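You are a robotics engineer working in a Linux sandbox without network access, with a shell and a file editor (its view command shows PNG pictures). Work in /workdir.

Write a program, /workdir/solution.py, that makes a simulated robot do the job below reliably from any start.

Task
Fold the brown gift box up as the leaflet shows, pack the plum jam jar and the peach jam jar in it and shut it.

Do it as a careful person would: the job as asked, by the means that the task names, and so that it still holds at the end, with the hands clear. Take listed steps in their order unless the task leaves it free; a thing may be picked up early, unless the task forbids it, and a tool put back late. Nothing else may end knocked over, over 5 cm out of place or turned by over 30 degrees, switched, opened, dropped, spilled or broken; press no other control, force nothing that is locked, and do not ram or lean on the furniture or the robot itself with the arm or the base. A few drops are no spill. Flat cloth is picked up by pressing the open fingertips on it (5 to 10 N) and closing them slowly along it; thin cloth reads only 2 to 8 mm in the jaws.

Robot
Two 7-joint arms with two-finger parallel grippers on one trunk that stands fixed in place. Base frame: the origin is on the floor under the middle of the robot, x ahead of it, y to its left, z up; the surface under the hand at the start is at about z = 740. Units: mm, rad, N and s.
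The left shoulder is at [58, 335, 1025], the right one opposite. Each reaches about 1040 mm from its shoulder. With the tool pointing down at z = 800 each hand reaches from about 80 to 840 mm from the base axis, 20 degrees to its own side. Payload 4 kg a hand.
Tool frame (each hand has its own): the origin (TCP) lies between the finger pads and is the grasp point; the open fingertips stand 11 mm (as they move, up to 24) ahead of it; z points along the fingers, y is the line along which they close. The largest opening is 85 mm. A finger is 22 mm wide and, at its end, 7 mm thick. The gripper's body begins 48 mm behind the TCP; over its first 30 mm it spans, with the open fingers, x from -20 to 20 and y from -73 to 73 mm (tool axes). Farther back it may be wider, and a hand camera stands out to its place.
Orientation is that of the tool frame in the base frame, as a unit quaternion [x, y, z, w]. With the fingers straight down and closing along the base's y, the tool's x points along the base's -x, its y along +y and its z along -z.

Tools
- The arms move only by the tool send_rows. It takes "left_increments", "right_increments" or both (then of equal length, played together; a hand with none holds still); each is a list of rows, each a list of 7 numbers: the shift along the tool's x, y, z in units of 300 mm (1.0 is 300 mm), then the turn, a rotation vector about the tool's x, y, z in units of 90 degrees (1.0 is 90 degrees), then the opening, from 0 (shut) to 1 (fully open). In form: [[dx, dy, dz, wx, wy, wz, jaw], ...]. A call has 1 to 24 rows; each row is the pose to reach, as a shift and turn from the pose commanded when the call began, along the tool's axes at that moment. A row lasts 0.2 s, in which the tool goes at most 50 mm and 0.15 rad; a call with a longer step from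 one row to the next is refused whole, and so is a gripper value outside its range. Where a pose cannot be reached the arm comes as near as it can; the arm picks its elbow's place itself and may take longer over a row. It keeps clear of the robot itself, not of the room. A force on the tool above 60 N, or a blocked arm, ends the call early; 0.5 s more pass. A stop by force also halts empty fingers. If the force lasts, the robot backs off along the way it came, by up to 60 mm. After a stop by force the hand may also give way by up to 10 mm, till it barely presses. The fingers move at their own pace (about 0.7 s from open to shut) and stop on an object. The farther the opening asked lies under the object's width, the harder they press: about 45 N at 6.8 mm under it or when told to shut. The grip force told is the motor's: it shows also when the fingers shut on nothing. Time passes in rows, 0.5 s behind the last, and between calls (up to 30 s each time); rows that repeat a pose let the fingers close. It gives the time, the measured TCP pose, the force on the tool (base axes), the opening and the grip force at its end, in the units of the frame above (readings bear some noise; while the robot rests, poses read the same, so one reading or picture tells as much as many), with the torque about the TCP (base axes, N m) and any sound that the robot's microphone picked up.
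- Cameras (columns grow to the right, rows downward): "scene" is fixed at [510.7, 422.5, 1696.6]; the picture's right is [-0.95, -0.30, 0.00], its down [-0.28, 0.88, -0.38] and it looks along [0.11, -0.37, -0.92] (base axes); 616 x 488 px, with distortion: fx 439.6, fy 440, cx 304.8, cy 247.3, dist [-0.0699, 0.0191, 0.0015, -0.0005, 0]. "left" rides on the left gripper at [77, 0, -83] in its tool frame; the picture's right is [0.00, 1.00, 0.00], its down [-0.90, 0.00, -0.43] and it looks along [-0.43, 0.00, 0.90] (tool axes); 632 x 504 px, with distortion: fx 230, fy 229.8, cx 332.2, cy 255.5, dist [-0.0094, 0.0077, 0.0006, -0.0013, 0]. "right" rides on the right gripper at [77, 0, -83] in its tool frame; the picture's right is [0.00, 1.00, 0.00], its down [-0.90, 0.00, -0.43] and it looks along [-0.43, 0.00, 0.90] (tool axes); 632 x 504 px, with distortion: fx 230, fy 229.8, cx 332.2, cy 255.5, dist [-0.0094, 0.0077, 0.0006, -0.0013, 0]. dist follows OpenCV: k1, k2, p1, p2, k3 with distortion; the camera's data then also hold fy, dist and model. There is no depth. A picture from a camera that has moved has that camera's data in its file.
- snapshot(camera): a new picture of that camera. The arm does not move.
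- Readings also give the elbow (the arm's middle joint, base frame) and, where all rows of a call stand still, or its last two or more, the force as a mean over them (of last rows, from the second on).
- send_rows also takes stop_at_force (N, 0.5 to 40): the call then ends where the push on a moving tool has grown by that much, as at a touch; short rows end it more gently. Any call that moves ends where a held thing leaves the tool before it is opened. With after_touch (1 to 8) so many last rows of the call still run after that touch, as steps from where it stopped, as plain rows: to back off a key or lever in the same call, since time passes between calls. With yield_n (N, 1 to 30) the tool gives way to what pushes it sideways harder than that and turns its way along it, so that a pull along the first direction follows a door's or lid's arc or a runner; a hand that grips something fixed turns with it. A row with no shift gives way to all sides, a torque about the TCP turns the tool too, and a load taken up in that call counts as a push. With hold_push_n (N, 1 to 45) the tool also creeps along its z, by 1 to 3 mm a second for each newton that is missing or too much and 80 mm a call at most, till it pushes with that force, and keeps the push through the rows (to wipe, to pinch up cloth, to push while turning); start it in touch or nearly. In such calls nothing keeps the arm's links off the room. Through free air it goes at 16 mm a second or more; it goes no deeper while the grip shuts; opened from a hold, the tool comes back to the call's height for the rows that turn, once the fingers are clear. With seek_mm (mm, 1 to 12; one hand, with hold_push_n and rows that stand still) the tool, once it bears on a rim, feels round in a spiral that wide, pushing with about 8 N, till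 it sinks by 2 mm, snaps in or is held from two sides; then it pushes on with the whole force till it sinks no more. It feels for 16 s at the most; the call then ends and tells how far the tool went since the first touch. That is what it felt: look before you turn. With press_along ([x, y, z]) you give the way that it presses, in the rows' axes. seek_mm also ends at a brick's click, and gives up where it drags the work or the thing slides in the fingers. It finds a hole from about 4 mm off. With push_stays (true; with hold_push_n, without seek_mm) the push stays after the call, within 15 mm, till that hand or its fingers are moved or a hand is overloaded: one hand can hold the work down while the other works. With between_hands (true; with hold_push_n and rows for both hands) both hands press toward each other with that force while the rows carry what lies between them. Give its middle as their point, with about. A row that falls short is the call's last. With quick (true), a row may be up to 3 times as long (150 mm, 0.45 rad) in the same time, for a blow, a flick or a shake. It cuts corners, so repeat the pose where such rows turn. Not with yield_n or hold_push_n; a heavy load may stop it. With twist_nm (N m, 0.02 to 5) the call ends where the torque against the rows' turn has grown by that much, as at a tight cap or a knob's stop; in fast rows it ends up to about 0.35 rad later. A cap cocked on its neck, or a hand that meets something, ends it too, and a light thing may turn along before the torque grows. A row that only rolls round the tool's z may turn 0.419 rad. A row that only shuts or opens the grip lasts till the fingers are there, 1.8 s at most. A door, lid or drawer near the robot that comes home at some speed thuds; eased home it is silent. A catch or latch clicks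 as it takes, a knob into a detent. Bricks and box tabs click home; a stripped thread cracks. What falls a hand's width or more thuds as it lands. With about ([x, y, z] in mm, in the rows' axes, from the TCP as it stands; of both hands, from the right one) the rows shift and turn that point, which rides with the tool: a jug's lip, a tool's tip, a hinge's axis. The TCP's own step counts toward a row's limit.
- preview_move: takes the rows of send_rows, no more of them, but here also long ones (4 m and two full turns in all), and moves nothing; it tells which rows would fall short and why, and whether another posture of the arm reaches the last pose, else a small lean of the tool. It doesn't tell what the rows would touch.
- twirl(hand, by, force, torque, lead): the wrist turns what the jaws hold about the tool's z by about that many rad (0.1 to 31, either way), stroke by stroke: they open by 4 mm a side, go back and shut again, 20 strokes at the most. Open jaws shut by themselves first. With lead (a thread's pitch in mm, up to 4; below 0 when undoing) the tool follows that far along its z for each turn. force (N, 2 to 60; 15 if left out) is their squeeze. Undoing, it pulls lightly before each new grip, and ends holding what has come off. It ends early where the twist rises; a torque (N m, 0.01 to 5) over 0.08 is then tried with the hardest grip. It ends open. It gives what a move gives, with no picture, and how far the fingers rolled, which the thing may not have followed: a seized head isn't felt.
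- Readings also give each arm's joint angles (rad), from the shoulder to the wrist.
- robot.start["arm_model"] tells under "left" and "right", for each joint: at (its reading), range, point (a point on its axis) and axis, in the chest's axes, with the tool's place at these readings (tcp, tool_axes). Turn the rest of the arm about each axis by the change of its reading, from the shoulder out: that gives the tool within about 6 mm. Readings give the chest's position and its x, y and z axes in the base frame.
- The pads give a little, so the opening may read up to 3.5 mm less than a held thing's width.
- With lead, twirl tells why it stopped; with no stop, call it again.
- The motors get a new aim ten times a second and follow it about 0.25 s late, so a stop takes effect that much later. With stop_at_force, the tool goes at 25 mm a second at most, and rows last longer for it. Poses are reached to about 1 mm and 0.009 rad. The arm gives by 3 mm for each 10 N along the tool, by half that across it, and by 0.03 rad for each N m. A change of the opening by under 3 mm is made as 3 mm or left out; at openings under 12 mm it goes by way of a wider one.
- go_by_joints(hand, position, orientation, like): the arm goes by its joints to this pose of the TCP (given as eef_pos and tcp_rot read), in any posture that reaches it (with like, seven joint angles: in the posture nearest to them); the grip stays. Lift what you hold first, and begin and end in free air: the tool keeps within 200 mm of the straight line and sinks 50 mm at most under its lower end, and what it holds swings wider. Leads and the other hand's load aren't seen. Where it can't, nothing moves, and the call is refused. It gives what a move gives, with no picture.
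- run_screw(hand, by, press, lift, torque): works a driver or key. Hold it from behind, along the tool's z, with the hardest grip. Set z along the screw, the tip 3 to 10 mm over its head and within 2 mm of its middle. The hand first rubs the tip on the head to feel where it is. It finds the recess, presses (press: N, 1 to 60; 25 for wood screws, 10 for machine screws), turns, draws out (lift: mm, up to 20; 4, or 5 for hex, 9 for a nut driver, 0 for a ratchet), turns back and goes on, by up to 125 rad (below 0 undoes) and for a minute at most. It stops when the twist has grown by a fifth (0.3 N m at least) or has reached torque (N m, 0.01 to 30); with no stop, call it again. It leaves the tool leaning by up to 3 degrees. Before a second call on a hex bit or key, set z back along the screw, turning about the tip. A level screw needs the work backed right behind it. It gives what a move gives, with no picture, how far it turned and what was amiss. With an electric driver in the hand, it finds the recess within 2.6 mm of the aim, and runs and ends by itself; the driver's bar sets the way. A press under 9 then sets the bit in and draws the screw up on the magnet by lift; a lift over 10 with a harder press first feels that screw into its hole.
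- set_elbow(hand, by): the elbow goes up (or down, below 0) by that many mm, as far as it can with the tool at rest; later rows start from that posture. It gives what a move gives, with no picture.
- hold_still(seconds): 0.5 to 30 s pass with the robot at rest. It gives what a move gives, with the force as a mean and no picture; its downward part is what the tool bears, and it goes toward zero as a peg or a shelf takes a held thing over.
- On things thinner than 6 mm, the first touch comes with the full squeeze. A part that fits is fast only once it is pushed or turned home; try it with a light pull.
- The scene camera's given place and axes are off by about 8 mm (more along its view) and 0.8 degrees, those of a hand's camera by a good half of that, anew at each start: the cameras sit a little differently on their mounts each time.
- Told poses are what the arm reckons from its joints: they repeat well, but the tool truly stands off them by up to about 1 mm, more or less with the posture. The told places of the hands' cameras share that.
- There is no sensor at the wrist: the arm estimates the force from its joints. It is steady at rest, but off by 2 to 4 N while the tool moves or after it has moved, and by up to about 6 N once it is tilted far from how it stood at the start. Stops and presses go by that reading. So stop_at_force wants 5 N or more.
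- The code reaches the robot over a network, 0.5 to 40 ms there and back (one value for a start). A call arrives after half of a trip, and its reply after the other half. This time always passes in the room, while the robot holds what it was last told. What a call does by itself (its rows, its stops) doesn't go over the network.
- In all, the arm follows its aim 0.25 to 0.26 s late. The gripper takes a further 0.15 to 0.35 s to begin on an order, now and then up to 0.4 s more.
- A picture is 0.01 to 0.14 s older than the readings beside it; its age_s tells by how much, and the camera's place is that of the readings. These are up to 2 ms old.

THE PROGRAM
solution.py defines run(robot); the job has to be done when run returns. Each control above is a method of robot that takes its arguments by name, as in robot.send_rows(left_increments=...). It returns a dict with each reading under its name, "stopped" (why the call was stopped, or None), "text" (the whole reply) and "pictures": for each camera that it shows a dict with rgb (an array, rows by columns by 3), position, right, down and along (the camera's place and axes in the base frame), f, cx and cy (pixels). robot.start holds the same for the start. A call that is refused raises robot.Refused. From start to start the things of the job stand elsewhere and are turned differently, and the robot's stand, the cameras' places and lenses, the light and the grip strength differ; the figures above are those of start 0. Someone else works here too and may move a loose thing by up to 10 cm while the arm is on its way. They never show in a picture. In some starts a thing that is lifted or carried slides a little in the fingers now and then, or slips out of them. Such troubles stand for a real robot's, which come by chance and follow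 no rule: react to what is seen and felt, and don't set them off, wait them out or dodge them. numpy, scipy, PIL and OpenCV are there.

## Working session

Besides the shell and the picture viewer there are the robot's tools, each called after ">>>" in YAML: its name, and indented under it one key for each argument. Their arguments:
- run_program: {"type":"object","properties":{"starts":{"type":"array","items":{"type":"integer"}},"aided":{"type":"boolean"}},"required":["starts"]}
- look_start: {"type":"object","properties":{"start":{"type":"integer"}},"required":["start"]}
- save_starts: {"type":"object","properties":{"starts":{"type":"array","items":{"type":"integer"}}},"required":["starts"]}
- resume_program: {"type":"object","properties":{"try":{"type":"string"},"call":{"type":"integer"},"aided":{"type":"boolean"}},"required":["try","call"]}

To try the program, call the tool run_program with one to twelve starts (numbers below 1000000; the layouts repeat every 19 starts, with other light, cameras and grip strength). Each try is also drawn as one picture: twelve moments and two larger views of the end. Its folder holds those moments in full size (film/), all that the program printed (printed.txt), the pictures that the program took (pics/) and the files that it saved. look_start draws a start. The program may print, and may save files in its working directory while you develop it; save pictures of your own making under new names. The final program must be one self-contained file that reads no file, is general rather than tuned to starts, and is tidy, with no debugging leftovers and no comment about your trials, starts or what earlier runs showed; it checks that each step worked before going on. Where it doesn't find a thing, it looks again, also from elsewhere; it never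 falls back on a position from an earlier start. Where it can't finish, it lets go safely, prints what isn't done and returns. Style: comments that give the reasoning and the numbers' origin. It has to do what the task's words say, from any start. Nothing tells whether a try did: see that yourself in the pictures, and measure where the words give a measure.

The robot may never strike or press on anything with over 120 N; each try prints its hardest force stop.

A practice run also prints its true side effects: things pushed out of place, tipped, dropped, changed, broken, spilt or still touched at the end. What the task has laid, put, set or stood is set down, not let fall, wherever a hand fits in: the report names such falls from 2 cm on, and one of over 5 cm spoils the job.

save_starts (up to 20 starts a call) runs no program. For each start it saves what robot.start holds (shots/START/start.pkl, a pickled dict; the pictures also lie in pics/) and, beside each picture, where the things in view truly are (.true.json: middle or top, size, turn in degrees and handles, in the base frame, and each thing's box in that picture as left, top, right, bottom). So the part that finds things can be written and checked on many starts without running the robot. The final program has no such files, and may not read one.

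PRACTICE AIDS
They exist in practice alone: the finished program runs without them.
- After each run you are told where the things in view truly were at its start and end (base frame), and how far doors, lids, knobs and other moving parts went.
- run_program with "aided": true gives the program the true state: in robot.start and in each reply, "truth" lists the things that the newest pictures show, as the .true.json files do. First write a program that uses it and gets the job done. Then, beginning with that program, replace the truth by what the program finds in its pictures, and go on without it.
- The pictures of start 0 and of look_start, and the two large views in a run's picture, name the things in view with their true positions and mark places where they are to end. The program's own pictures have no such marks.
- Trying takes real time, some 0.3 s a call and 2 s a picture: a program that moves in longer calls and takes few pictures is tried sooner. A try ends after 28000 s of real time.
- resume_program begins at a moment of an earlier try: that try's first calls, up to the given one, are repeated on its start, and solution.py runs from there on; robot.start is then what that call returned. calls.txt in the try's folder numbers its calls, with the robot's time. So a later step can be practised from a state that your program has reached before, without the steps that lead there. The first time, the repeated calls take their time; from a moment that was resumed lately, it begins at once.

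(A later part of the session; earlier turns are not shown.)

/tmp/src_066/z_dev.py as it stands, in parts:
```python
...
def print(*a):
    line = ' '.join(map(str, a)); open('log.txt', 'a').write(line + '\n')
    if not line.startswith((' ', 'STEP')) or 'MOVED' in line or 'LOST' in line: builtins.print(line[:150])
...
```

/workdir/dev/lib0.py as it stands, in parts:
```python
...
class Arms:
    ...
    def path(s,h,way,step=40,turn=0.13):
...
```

View /tmp/retry.png

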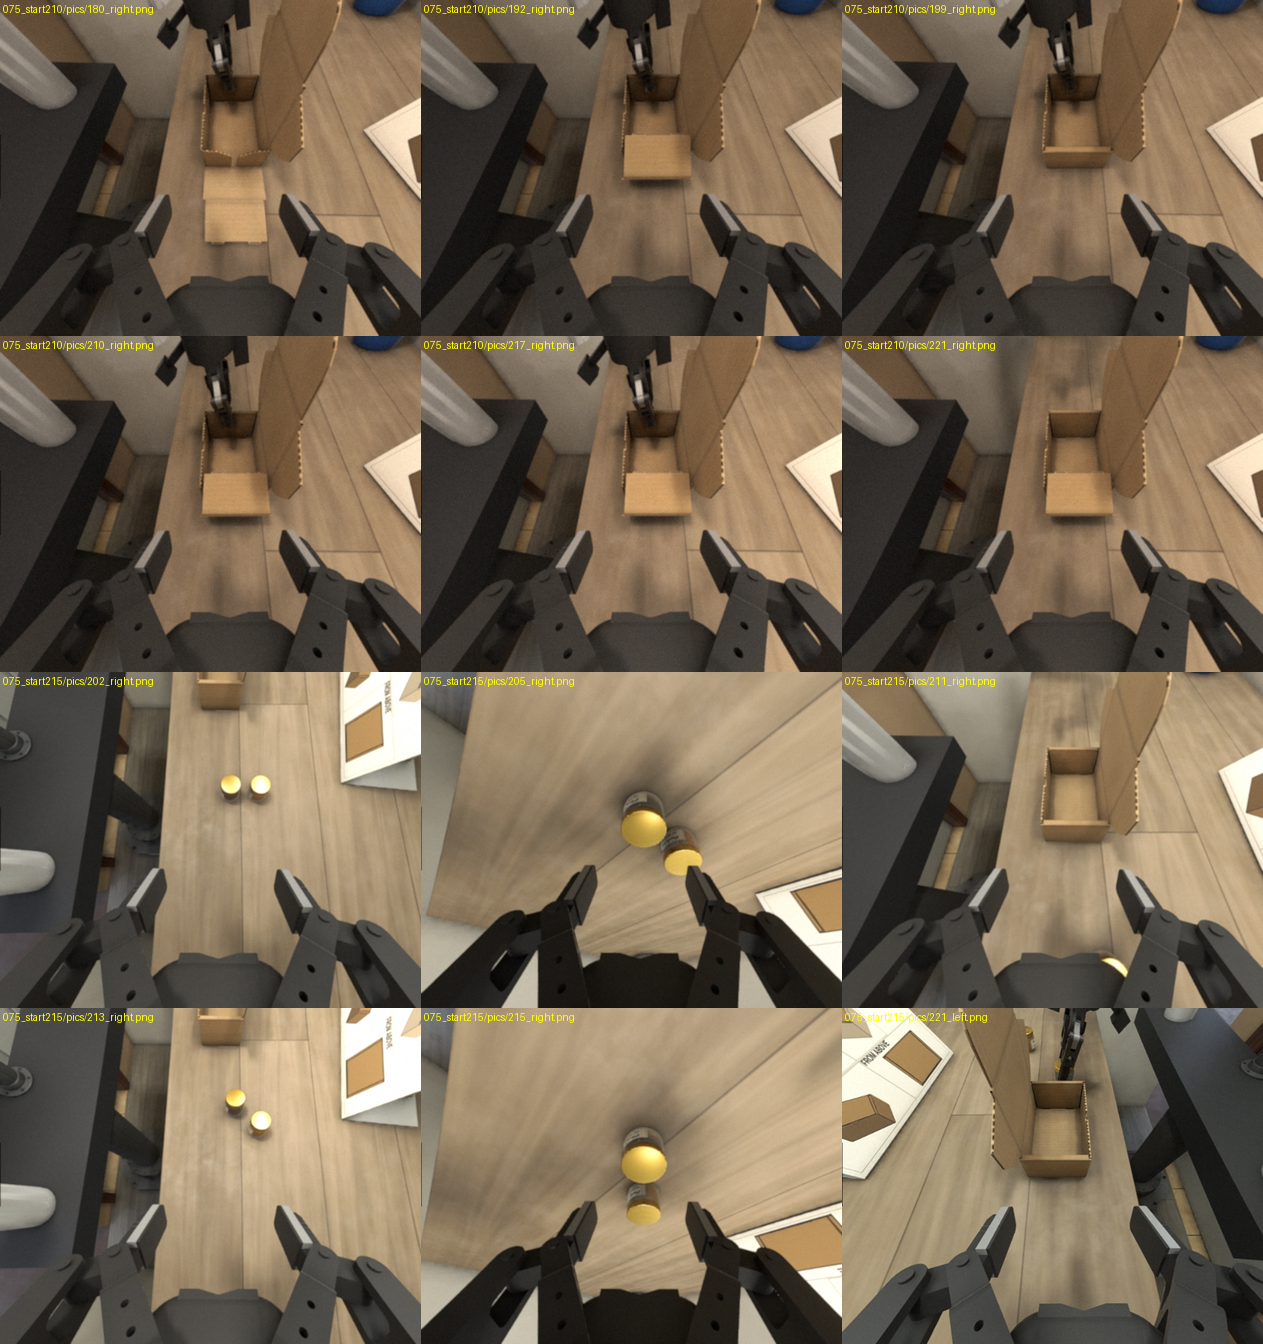

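```bash
cd /workdir; sed -n '1040,1085p;1260,1340p' solution.py; sed -n '/^def run/,$p' solution.py
```

```text
                    raise Stuck(f'the {hand} hand cannot get clear')
        self.perched |= set(hands)

    def stand_back(self):
        """Lets go of everything and, once the box is known, looks at all its loose folds anew."""
        try:
            self.withdraw(*HANDS)
            if self.edge is not None:
                self.look(self.as_before(*self.eyes.folds))
        except (Missed, Stuck) as why:
            print(f'stand back: {why}')

    def attempt(self, what, done, stroke, hands, expected=None, tries=3, enough=None):
        """Makes a stroke and looks at its result, till that is good or, in the end, good enough."""
        for _ in range(tries):
            if done():
                return
            try:
                stroke()
            except Missed as why:
                print(f'{what}: {why}')
            self.withdraw(*hands)
            self.look(expected)
        if not (enough or done)():
            raise Stuck(f'could not {what}')

    def take(self, hand, what, plan, force=0, widths=(1.5, 6), back=60):
        """Pinches the card. plan() gives the poses from open to shut; the opening then has to lie
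        within `widths`. With a force, the hand also presses the box onto the table."""
        for _ in range(3):
            way = plan()
            try:
                self.approach({hand: way[0]}, back)
                self.holding[hand] = way[-1], way[0].jaw
                self.rig.go(hand, *way[1:], way[-1], way[-1])
                if widths[0] < self.rig.opening(hand) < widths[1]:
                    return self.press(hand, way[-1], force) if force else None
            except Missed as why:
                print(f'take {what}: {why}')
            self.withdraw(hand)
            self.look()
        raise Stuck(f'could not take {what}')

    def press(self, hand, pose, force):
        self.rig.go(hand, *[self.rig.loaded(hand, pose, f * force * DOWN) for f in (0.5, 1)])

            (14, 44), (14, 28), (12, 16), (6, 16), (6, 16), (6, 0))], 20, (1.5, 8))
        self.withdraw('left')
        self.look()

    def side_wall(self, hand):
        """Folds in the ears, rolls the side's flap over them and presses its tabs home."""
        side, holder, rig = SIDE[hand], OTHER[hand], self.rig
        outer, clicks = ('outer', side), rig.clicks
        rolled = {outer: 89.6, ('top', side): 82, ('inner', side): 98}

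        def clicked():
            return rig.clicks >= clicks + 2

        def standing():
            """Only its hooked inner wall keeps the outer one this steep."""
            return clicked() or self.fold(outer) > 78

        def shut_fingers(x, z):
            return side_wall_hand(self.box, side, x, z, 0, 50, finger=-1)

        def get_under(x, z):
            """The holder tips the box, so that the fingers get under the flap above any jar."""
            hold = self.holding[holder][0]
            tipped = [hold.about(self.box.world((-side * 94, 0, 0)), self.box.R @ (side * FRONT), a)
                      for a in np.linspace(0, 22, 7)]
            self.travel({hand: shut_fingers(250, 60)})
            rig.go(holder, *tipped)
            try:
                rig.go(hand, shut_fingers(186, 56), shut_fingers(x, z), step=20)
            finally:
                rig.go(holder, *tipped[::-1])
                self.press(holder, hold, 20)

        def lift_curled():
            """A curled flap that has fallen flat is too short for the roll. It is bent up first."""
            get_under(128, 30)
            rig.go(hand, shut_fingers(101, 44), step=8)
            rig.wait(DWELL)
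            rig.go(hand, shut_fingers(150, 30), step=12)

        def roll():
            if self.fold(outer) > 25:
                way = curled_stroke(self.box, side)
                self.approach({hand: way[0]}, back=40)
            elif self.fold(('top', side)) > 45:
                return lift_curled()
            else:
                # An ear that rests under 85 degrees wedges the outer wall.
                self.fold_ears(hand, 155, 84)
                get_under(186, 56)
                way = roll_stroke(self.box, side)
            crimp = crimp_stroke(self.box, side)
            shut = side_wall_hand(self.box, side, 94.7, 28, SIDE_WALL, 0, finger=1).opened(0)
            rig.go(hand, *way, *crimp[:8], step=10)
            rig.go(hand, *[pose for pose in crimp[8:] + [shut, shut] for _ in range(2)])
            # The tabs now stand over their slots. The shut fingers drag the inner wall down, slip
            # at some 25 N, and come to bear on the wall's top.
            self.holding[hand] = shut, 30
            for force in (35, 50, 60, 70):
                if not clicked() and rig.force(hand)[2] < 45 and rig.opening(hand) < 14:
                    rig.go(hand, rig.loaded(hand, shut, force * DOWN), step=3)
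            self.holding[hand] = rig.pose(hand).opened(0), 30

        def press_home():
            top = self.box.tip((side * 87, -12, 67), lean(0, -14), FRONT)
            self.approach({hand: top.back(2)})
            self.press(hand, top, 40)
            rig.wait(2)

        self.attempt(f'roll the {hand} side wall', standing, roll, [hand], rolled, tries=4)
        self.attempt(f'press the {hand} tabs home', clicked, press_home, [hand], rolled, tries=2,
                     enough=standing)
        self.eyes.lock({**rolled, ('front ear', side): 90, ('back ear', side): 90})

    def left_wall(self):
        if 'right' not in self.holding:
            self.right_ears()
        self.side_wall('left')

    def right_wall(self):
        def left_wall():
def run(robot):
    """A step that breaks off begins anew from what the pictures show then, four times in all."""
    job, to_do = Job(robot), list(STEPS)
    for _ in range(5):
        try:
            while to_do:
                STEPS[to_do[0]](job)
                del to_do[0]
            print('The jars are packed and the box is shut.')
            return
        except (Missed, Stuck) as why:
            print(f'{to_do[0]}: {why}')
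            job.stand_back()
    print('Not done: ' + ', '.join(to_do))
```

```bash
cd /workdir; for d in runs/074_start* runs/075_start*; do echo -n "$(basename $d | cut -c10-) "; python3 - "$d" <<'EOF'
import sys,glob,os
d=sys.argv[1]
n=[(int(os.path.basename(p)[:3]),os.path.basename(p)[4]) for p in sorted(glob.glob(d+'/pics/*.png'))][3:]
s='';i=0
while i<len(n):
    if i+1<len(n) and n[i][1]=='l' and n[i+1][1]=='r' and n[i+1][0]==n[i][0]+1: s+='B';i+=2
    else: s+=n[i][1];i+=1
print(s, len(open(d+'/calls.txt').readlines()))
EOF
done; sed -n '1340,1545p' solution.py
```

```text
200 BBBBBBBBrBrrrrrllllrrrrrBrrlBrrlBllllBrrrBllBlB 274
201 BBBBBBBBBBrBrrrrrllllrrrrBrrlBrrlBllllBrrrBlB 266
202 BBBBBBBBBBrBrrrrrllllrrrrBrrlBrrlBllllBrrrBlB 267
203 BBBBBBBBrBrrrrrllllrrrrBrrrlBrrlBllllBrrrBlB 254
204 BBBBBBBBBBrBrrrrrllllrrrrBrrlBrrlBllllBrrrBlB 267
205 BBBBBBBBBBrBrrrrrllllrrrrBrrlBrrlBllllBrrrBlB 272
206 BBBBBBBBBBrBrrrrrllllrrrrBrrlBrrlBllllBrrrBlB 267
207 BBBBBBBBBBrBrrrrrllllrrrrBrrlBrrlBllllBrrrBlB 256
208 BBBBBBBBBBrBrrrrrllllrrrrBrrlBrrlBllllBrrrBlB 259
209 BBBBBBBBBBrBrrrrrllllrrrrBrrlBrrlBllllBrrrBlB 259
213 BBBBBBBBBBBBrBrrrrrllllrrrrBrrlBrrrlBllllBrrrBlB 264
214 BBBBBBBBBBrBrrrrrllllrrrrBrrlBrrlBllllBrrrBlB 253
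210 BBBBBBBBBBrBrrrrrllllrrrrrrrBrrrBrrlBrrlBllllBrrrBlB 291
211 BBBBBBBBBBrBrrrrrllllrrrrBrrlBrrlBllllBrrrBlB 262
212 BBBBBBBBBBrBrrrrrllllrrrrBrrlBrrlBlllllBrrrBrrBlB 286
215 BBBBBBBBBBrBrrrrrllllrrrrBrrBrrlBrrlBllllBrrrBlB 270
216 BBBBBBBBBBrBrrrrrllllrrrrBrrlBrrlBllllBrrrBlB 258
217 BBBBBBBBBBrBrrrrrllllrrrrBrrlBrrlBllllBrrrBlB 270
218 BBBBBBBBBBrBrrrrrllllrrrrBrrlBrrlBllllBrrrBlB 266
        def left_wall():
            return closing(pinch(self.box, (-89.8, 0, 38), lean(0, -14), FRONT, SIDE_WALL), 30)

        self.take('left', 'the left wall', left_wall, 20, (6, 14))
        self.withdraw('right')
        self.look({('front ear', 1): 83, ('back ear', 1): 83})
        self.side_wall('right')
        self.withdraw('left')
        self.look()

    # ---- the jars

    def in_box(self, lid):
        return (np.abs(self.box.local(lid)[:2]) < (90, 54)).all()

    def packed(self):
        """The X of each jar that the last pictures show standing in the box."""
        return [self.box.local(lid)[0] for lid in self.eyes.lids() if self.in_box(lid)]

    def pack(self):
        def stroke():
            for x, y, _ in map(self.box.local, self.eyes.lids()):
                if 94 < x < 145 and abs(y) < 80:
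                    return self.draw_out(x, y)
            self.pack_jar()

        self.attempt('pack the jars', lambda: min(self.jars_set, len(self.packed())) >= 2, stroke,
                     ['right'], tries=6, enough=lambda: max(self.jars_set, len(self.packed())) >= 2)

    def draw_out(self, x, y):
        """A jar that has slipped may stand at the box's side, where the lid's wing leaves no room
        for an upright hand. A hand that leans well outward slides it away from there."""
        near, far = [self.box.tip((to - 6, y, 22), lean(45, 0), UP, 46) for to in (x, 175)]
        self.take('right', 'the jar', lambda: closing(near.opened(0), 72), widths=(42, 52))
        self.holding['right'] = far.opened(0), 72
        self.rig.go('right', far.opened(0), step=15)

    def find_jar(self, inside):
        """Hovers over the nearest jar that stands outside the box, or inside it. Gives a frame
        under the jar whose X is a clear line for the fingers."""
        def jars(near):
            self.eyes.shoot(['right'])
            lids = [lid for lid in self.eyes.lids() if self.in_box(lid) == inside]
            return sorted(lids, key=lambda lid: np.linalg.norm(lid - near))

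        def room(frame):
            """The fingers' distance from the other jar and from the walls; 20 mm are plenty."""
            fingers = frame.world([(-42, 0, JAR_HEIGHT), (42, 0, JAR_HEIGHT)])
            walls = (np.abs(self.box.local(fingers)[:, :2]) - (94, 54)).max(1)
            return min(20, *walls, *[cdist(fingers, [lid]).min() - LID_RADIUS for lid in lids[1:]])

        # The right wrist is farthest from its stops with the hand turned by about -45 degrees.
        angles = [0] if inside else [-45, -70, -20, -95, 0]
        for x in (500, 400, 620):
            if inside:
                self.withdraw('right')
            else:
                self.rise(['right'], x)
            lids = jars(self.box.world(160 * RIGHT))
            for _ in range(3):
                if not lids:
                    break
                jar = max((Frame(*lids[0][:2], angle - 90) for angle in angles), key=room)
                self.travel({'right': jar_grip(jar, 0, 0, 90, 72)})
                lids = jars(jar.origin)
                if lids and np.linalg.norm((lids[0] - jar.origin)[:2]) < 20:
                    return Frame(*lids[0][:2], jar.yaw)
        raise Missed('a jar is not to be seen')

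    def pack_jar(self):
        """Takes a jar low over the table to the box, and over its wall. The two places in it leave
        18 mm between the jars for a finger. A jar that has slipped into the box stands where it
        bounced to, and is moved to its place."""
        rig, packed = self.rig, self.packed()
        inside = len(packed) > self.jars_set
        x = min(packed) + 66 if packed and self.jars_set else -33
        jar, jaw = self.find_jar(inside), 58 if inside else 72
        rig.go('right', jar_grip(jar, 0, 0, 70, jaw), step=15)
        rig.go('right', jar_grip(jar, 0, 0, 24, jaw), step=15, stop_at_force=10)
        self.holding['right'] = jar_grip(jar, 0, 0, 24, 0), jaw
        rig.go('right', *[jar_grip(jar, 0, 0, 24, 0)] * 3)
        if not 42 < rig.opening('right') < 52:
            raise Missed('the fingers found no jar')
        del self.holding['right']
        rig.carrying = True
        try:
            near = jar_grip(self.box, *((x, -4) if inside else (165, -15)), 38, 0)
            rig.go('right', jar_grip(jar, 0, 0, 38, 0), near, step=30)
            if not inside:
                if not self.eyes.look(['left'], {}, False):
                    raise Missed('the box is not where it was')
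                self.carry_over(jar_grip(self.box, x, -4, OVER_WALL, 0))
            self.lower_jar()
            self.jars_set += 1
        except Missed:
            if rig.opening('right') > 40:
                self.carry_over(jar_grip(jar, 0, 0, OVER_WALL, 0))
                self.lower_jar()
            raise
        finally:
            rig.carrying = False
            here = rig.aim['right'].opened(56)
            rig.go('right', *[here] * 4, here.moved(25 * UP))

    def carry_over(self, goal):
        here = self.rig.aim['right']
        self.rig.go('right', here.moved((goal.p - here.p) * UP), goal, step=30)

    def lower_jar(self):
        """Goes down till the jar stands: with the TCP 45 to 48 mm up, and up to 20 more if the jar
        has slid. On the other jar or on a wall it would stand 46 mm higher at least."""
        rig = self.rig
        low = rig.aim['right'].moved((TABLE + 38 - rig.aim['right'].p[2]) * UP)
        why = rig.send({'right': line(rig.aim['right'], low, 5)}, stop_at_force=8)
        if rig.opening('right') < 40 or 'left the tool' in (why or ''):
            raise Missed('the jar has slipped out')
        if rig.pose('right').p[2] > TABLE + 80:
            raise Missed(f'the jar did not come down ({why})')

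    # ---- the lid

    def tuck_flap(self):
        def lid():
            hinge, out, _ = crease('lid', {'back': 89})
            return closing(pinch(self.box, hinge + 68 * out + 68 * RIGHT,
                                 -cosd(60) * out - sind(60) * RIGHT, out), 36)

        def stroke():
            self.sweep('left', tuck_stroke(self.box, self.fold('tuck')), 15 * UP, back=110)

        self.take('right', 'the lid', lid, 15)
        self.look()
        self.attempt('fold the tuck flap', lambda: self.fold('tuck') > 70, stroke, ['left'],
                     {'tuck': 83})

    def wings(self):
        """While a wing is folded, the other hand steadies the lid, by its tuck flap if need be."""
        def tuck():
            hinge, out, _ = crease('tuck', {'back': 89, 'tuck': self.fold('tuck') - 3})
            return closing(pinch(self.box, hinge + 37 * out - side * 46 * RIGHT,
                                 side * sind(80) * RIGHT - cosd(80) * out, -out), 20)

        def stroke():
            self.sweep(hand, wing_stroke(self.box, side, self.fold(wing)), 15 * side * RIGHT)

        for hand in HANDS * 2:
            side, holder = SIDE[hand], OTHER[hand]
            wing = 'wing', side
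            # Under 84 degrees a wing comes down on the side wall instead of inside it.
            if self.fold(wing) >= 84:
                continue
            if holder not in self.holding:
                self.take(holder, 'the tuck flap', tuck, 10)
                # Jaws that open wider would drag the wing under them open as they leave.
                self.holding[holder] = self.holding[holder][0], 12
                self.look()
            self.attempt(f'fold in the {hand} wing', lambda: self.fold(wing) >= 84, stroke, [hand],
                         {wing: 87}, enough=lambda: self.fold(wing) > 75)
            self.withdraw(holder)
            self.look(self.as_before('tuck', *WINGS))
        if min(map(self.fold, WINGS)) < 75:
            raise Missed('a wing has opened again')

    def shut(self):
        """The tuck flap's end clears the front wall only if the flap is bent past 105 degrees. One
        finger bends it to 118 and so takes the lid down as well. With the flap's end inside, the
        jaws open and the other finger goes on."""
        def hold_box():
            """Level fingers bear on the side wall's top, outside the wing's way."""
            top = finger_on(self.box, vec(89.5, -20, 66), DOWN, lean(85, 0), UP + 0.6 * BACK)
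            self.approach({'right': top.moved(4 * UP)})
            self.holding['right'] = top.moved(4 * UP), 0
            self.press('right', top, 20)

        def stroke():
            hold_box()
            now, way = max(self.fold('lid'), 0), []
            if now < 62:
                way = [saddle(self.box, max(lid, now), tuck) for lid, tuck in (
                    (0, min(66, self.fold('tuck') - 10)), (0, 80), (3, 88), (8, 96), (15, 104),
                    (22, 112), (30, 118), (38, 118), (46, 118), (52, 118), (58, 118), (62, 116),
                    (65, 114))]
            way += [on_lid(self.box, lid, y, jaw) for lid, y, jaw in (
                (66, 1, 51), (68, 1, 58), (70, 1, 65), (73, 1, 72), (76, 1, 79), (80, 1, 85),
                (85, 0, 85), (90, 0, 85))]
            self.approach({'left': way[0] if now < 62 else way[0].back(8)})
            self.rig.go('left', *[pose for pose in way[1:] for _ in range(2)], step=8)
            # A lid that goes down freely pushes back with under 10 N.
            if self.rig.force('left')[2] > 22:
                raise Missed('the lid is blocked')
            self.press('left', way[-1], 14)
            self.rig.wait(2)
            self.rig.go('left', way[-1].back(20), step=5)

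        # Under a lid that lies level, a flap that stayed outside lies nearly level too.
        flaps = dict.fromkeys(('tuck', *WINGS), 88)
        self.attempt('shut the lid', lambda: self.fold('lid') > 85, stroke, HANDS,
                     {'lid': 91, **flaps})
        if min(map(self.fold, flaps)) < 35:
            raise Stuck('a flap of the lid has stayed outside')


STEPS = {
    'find the blank': Job.survey,
    'square it up': Job.square_up,
    'fold up the front wall': Job.front_wall,
```

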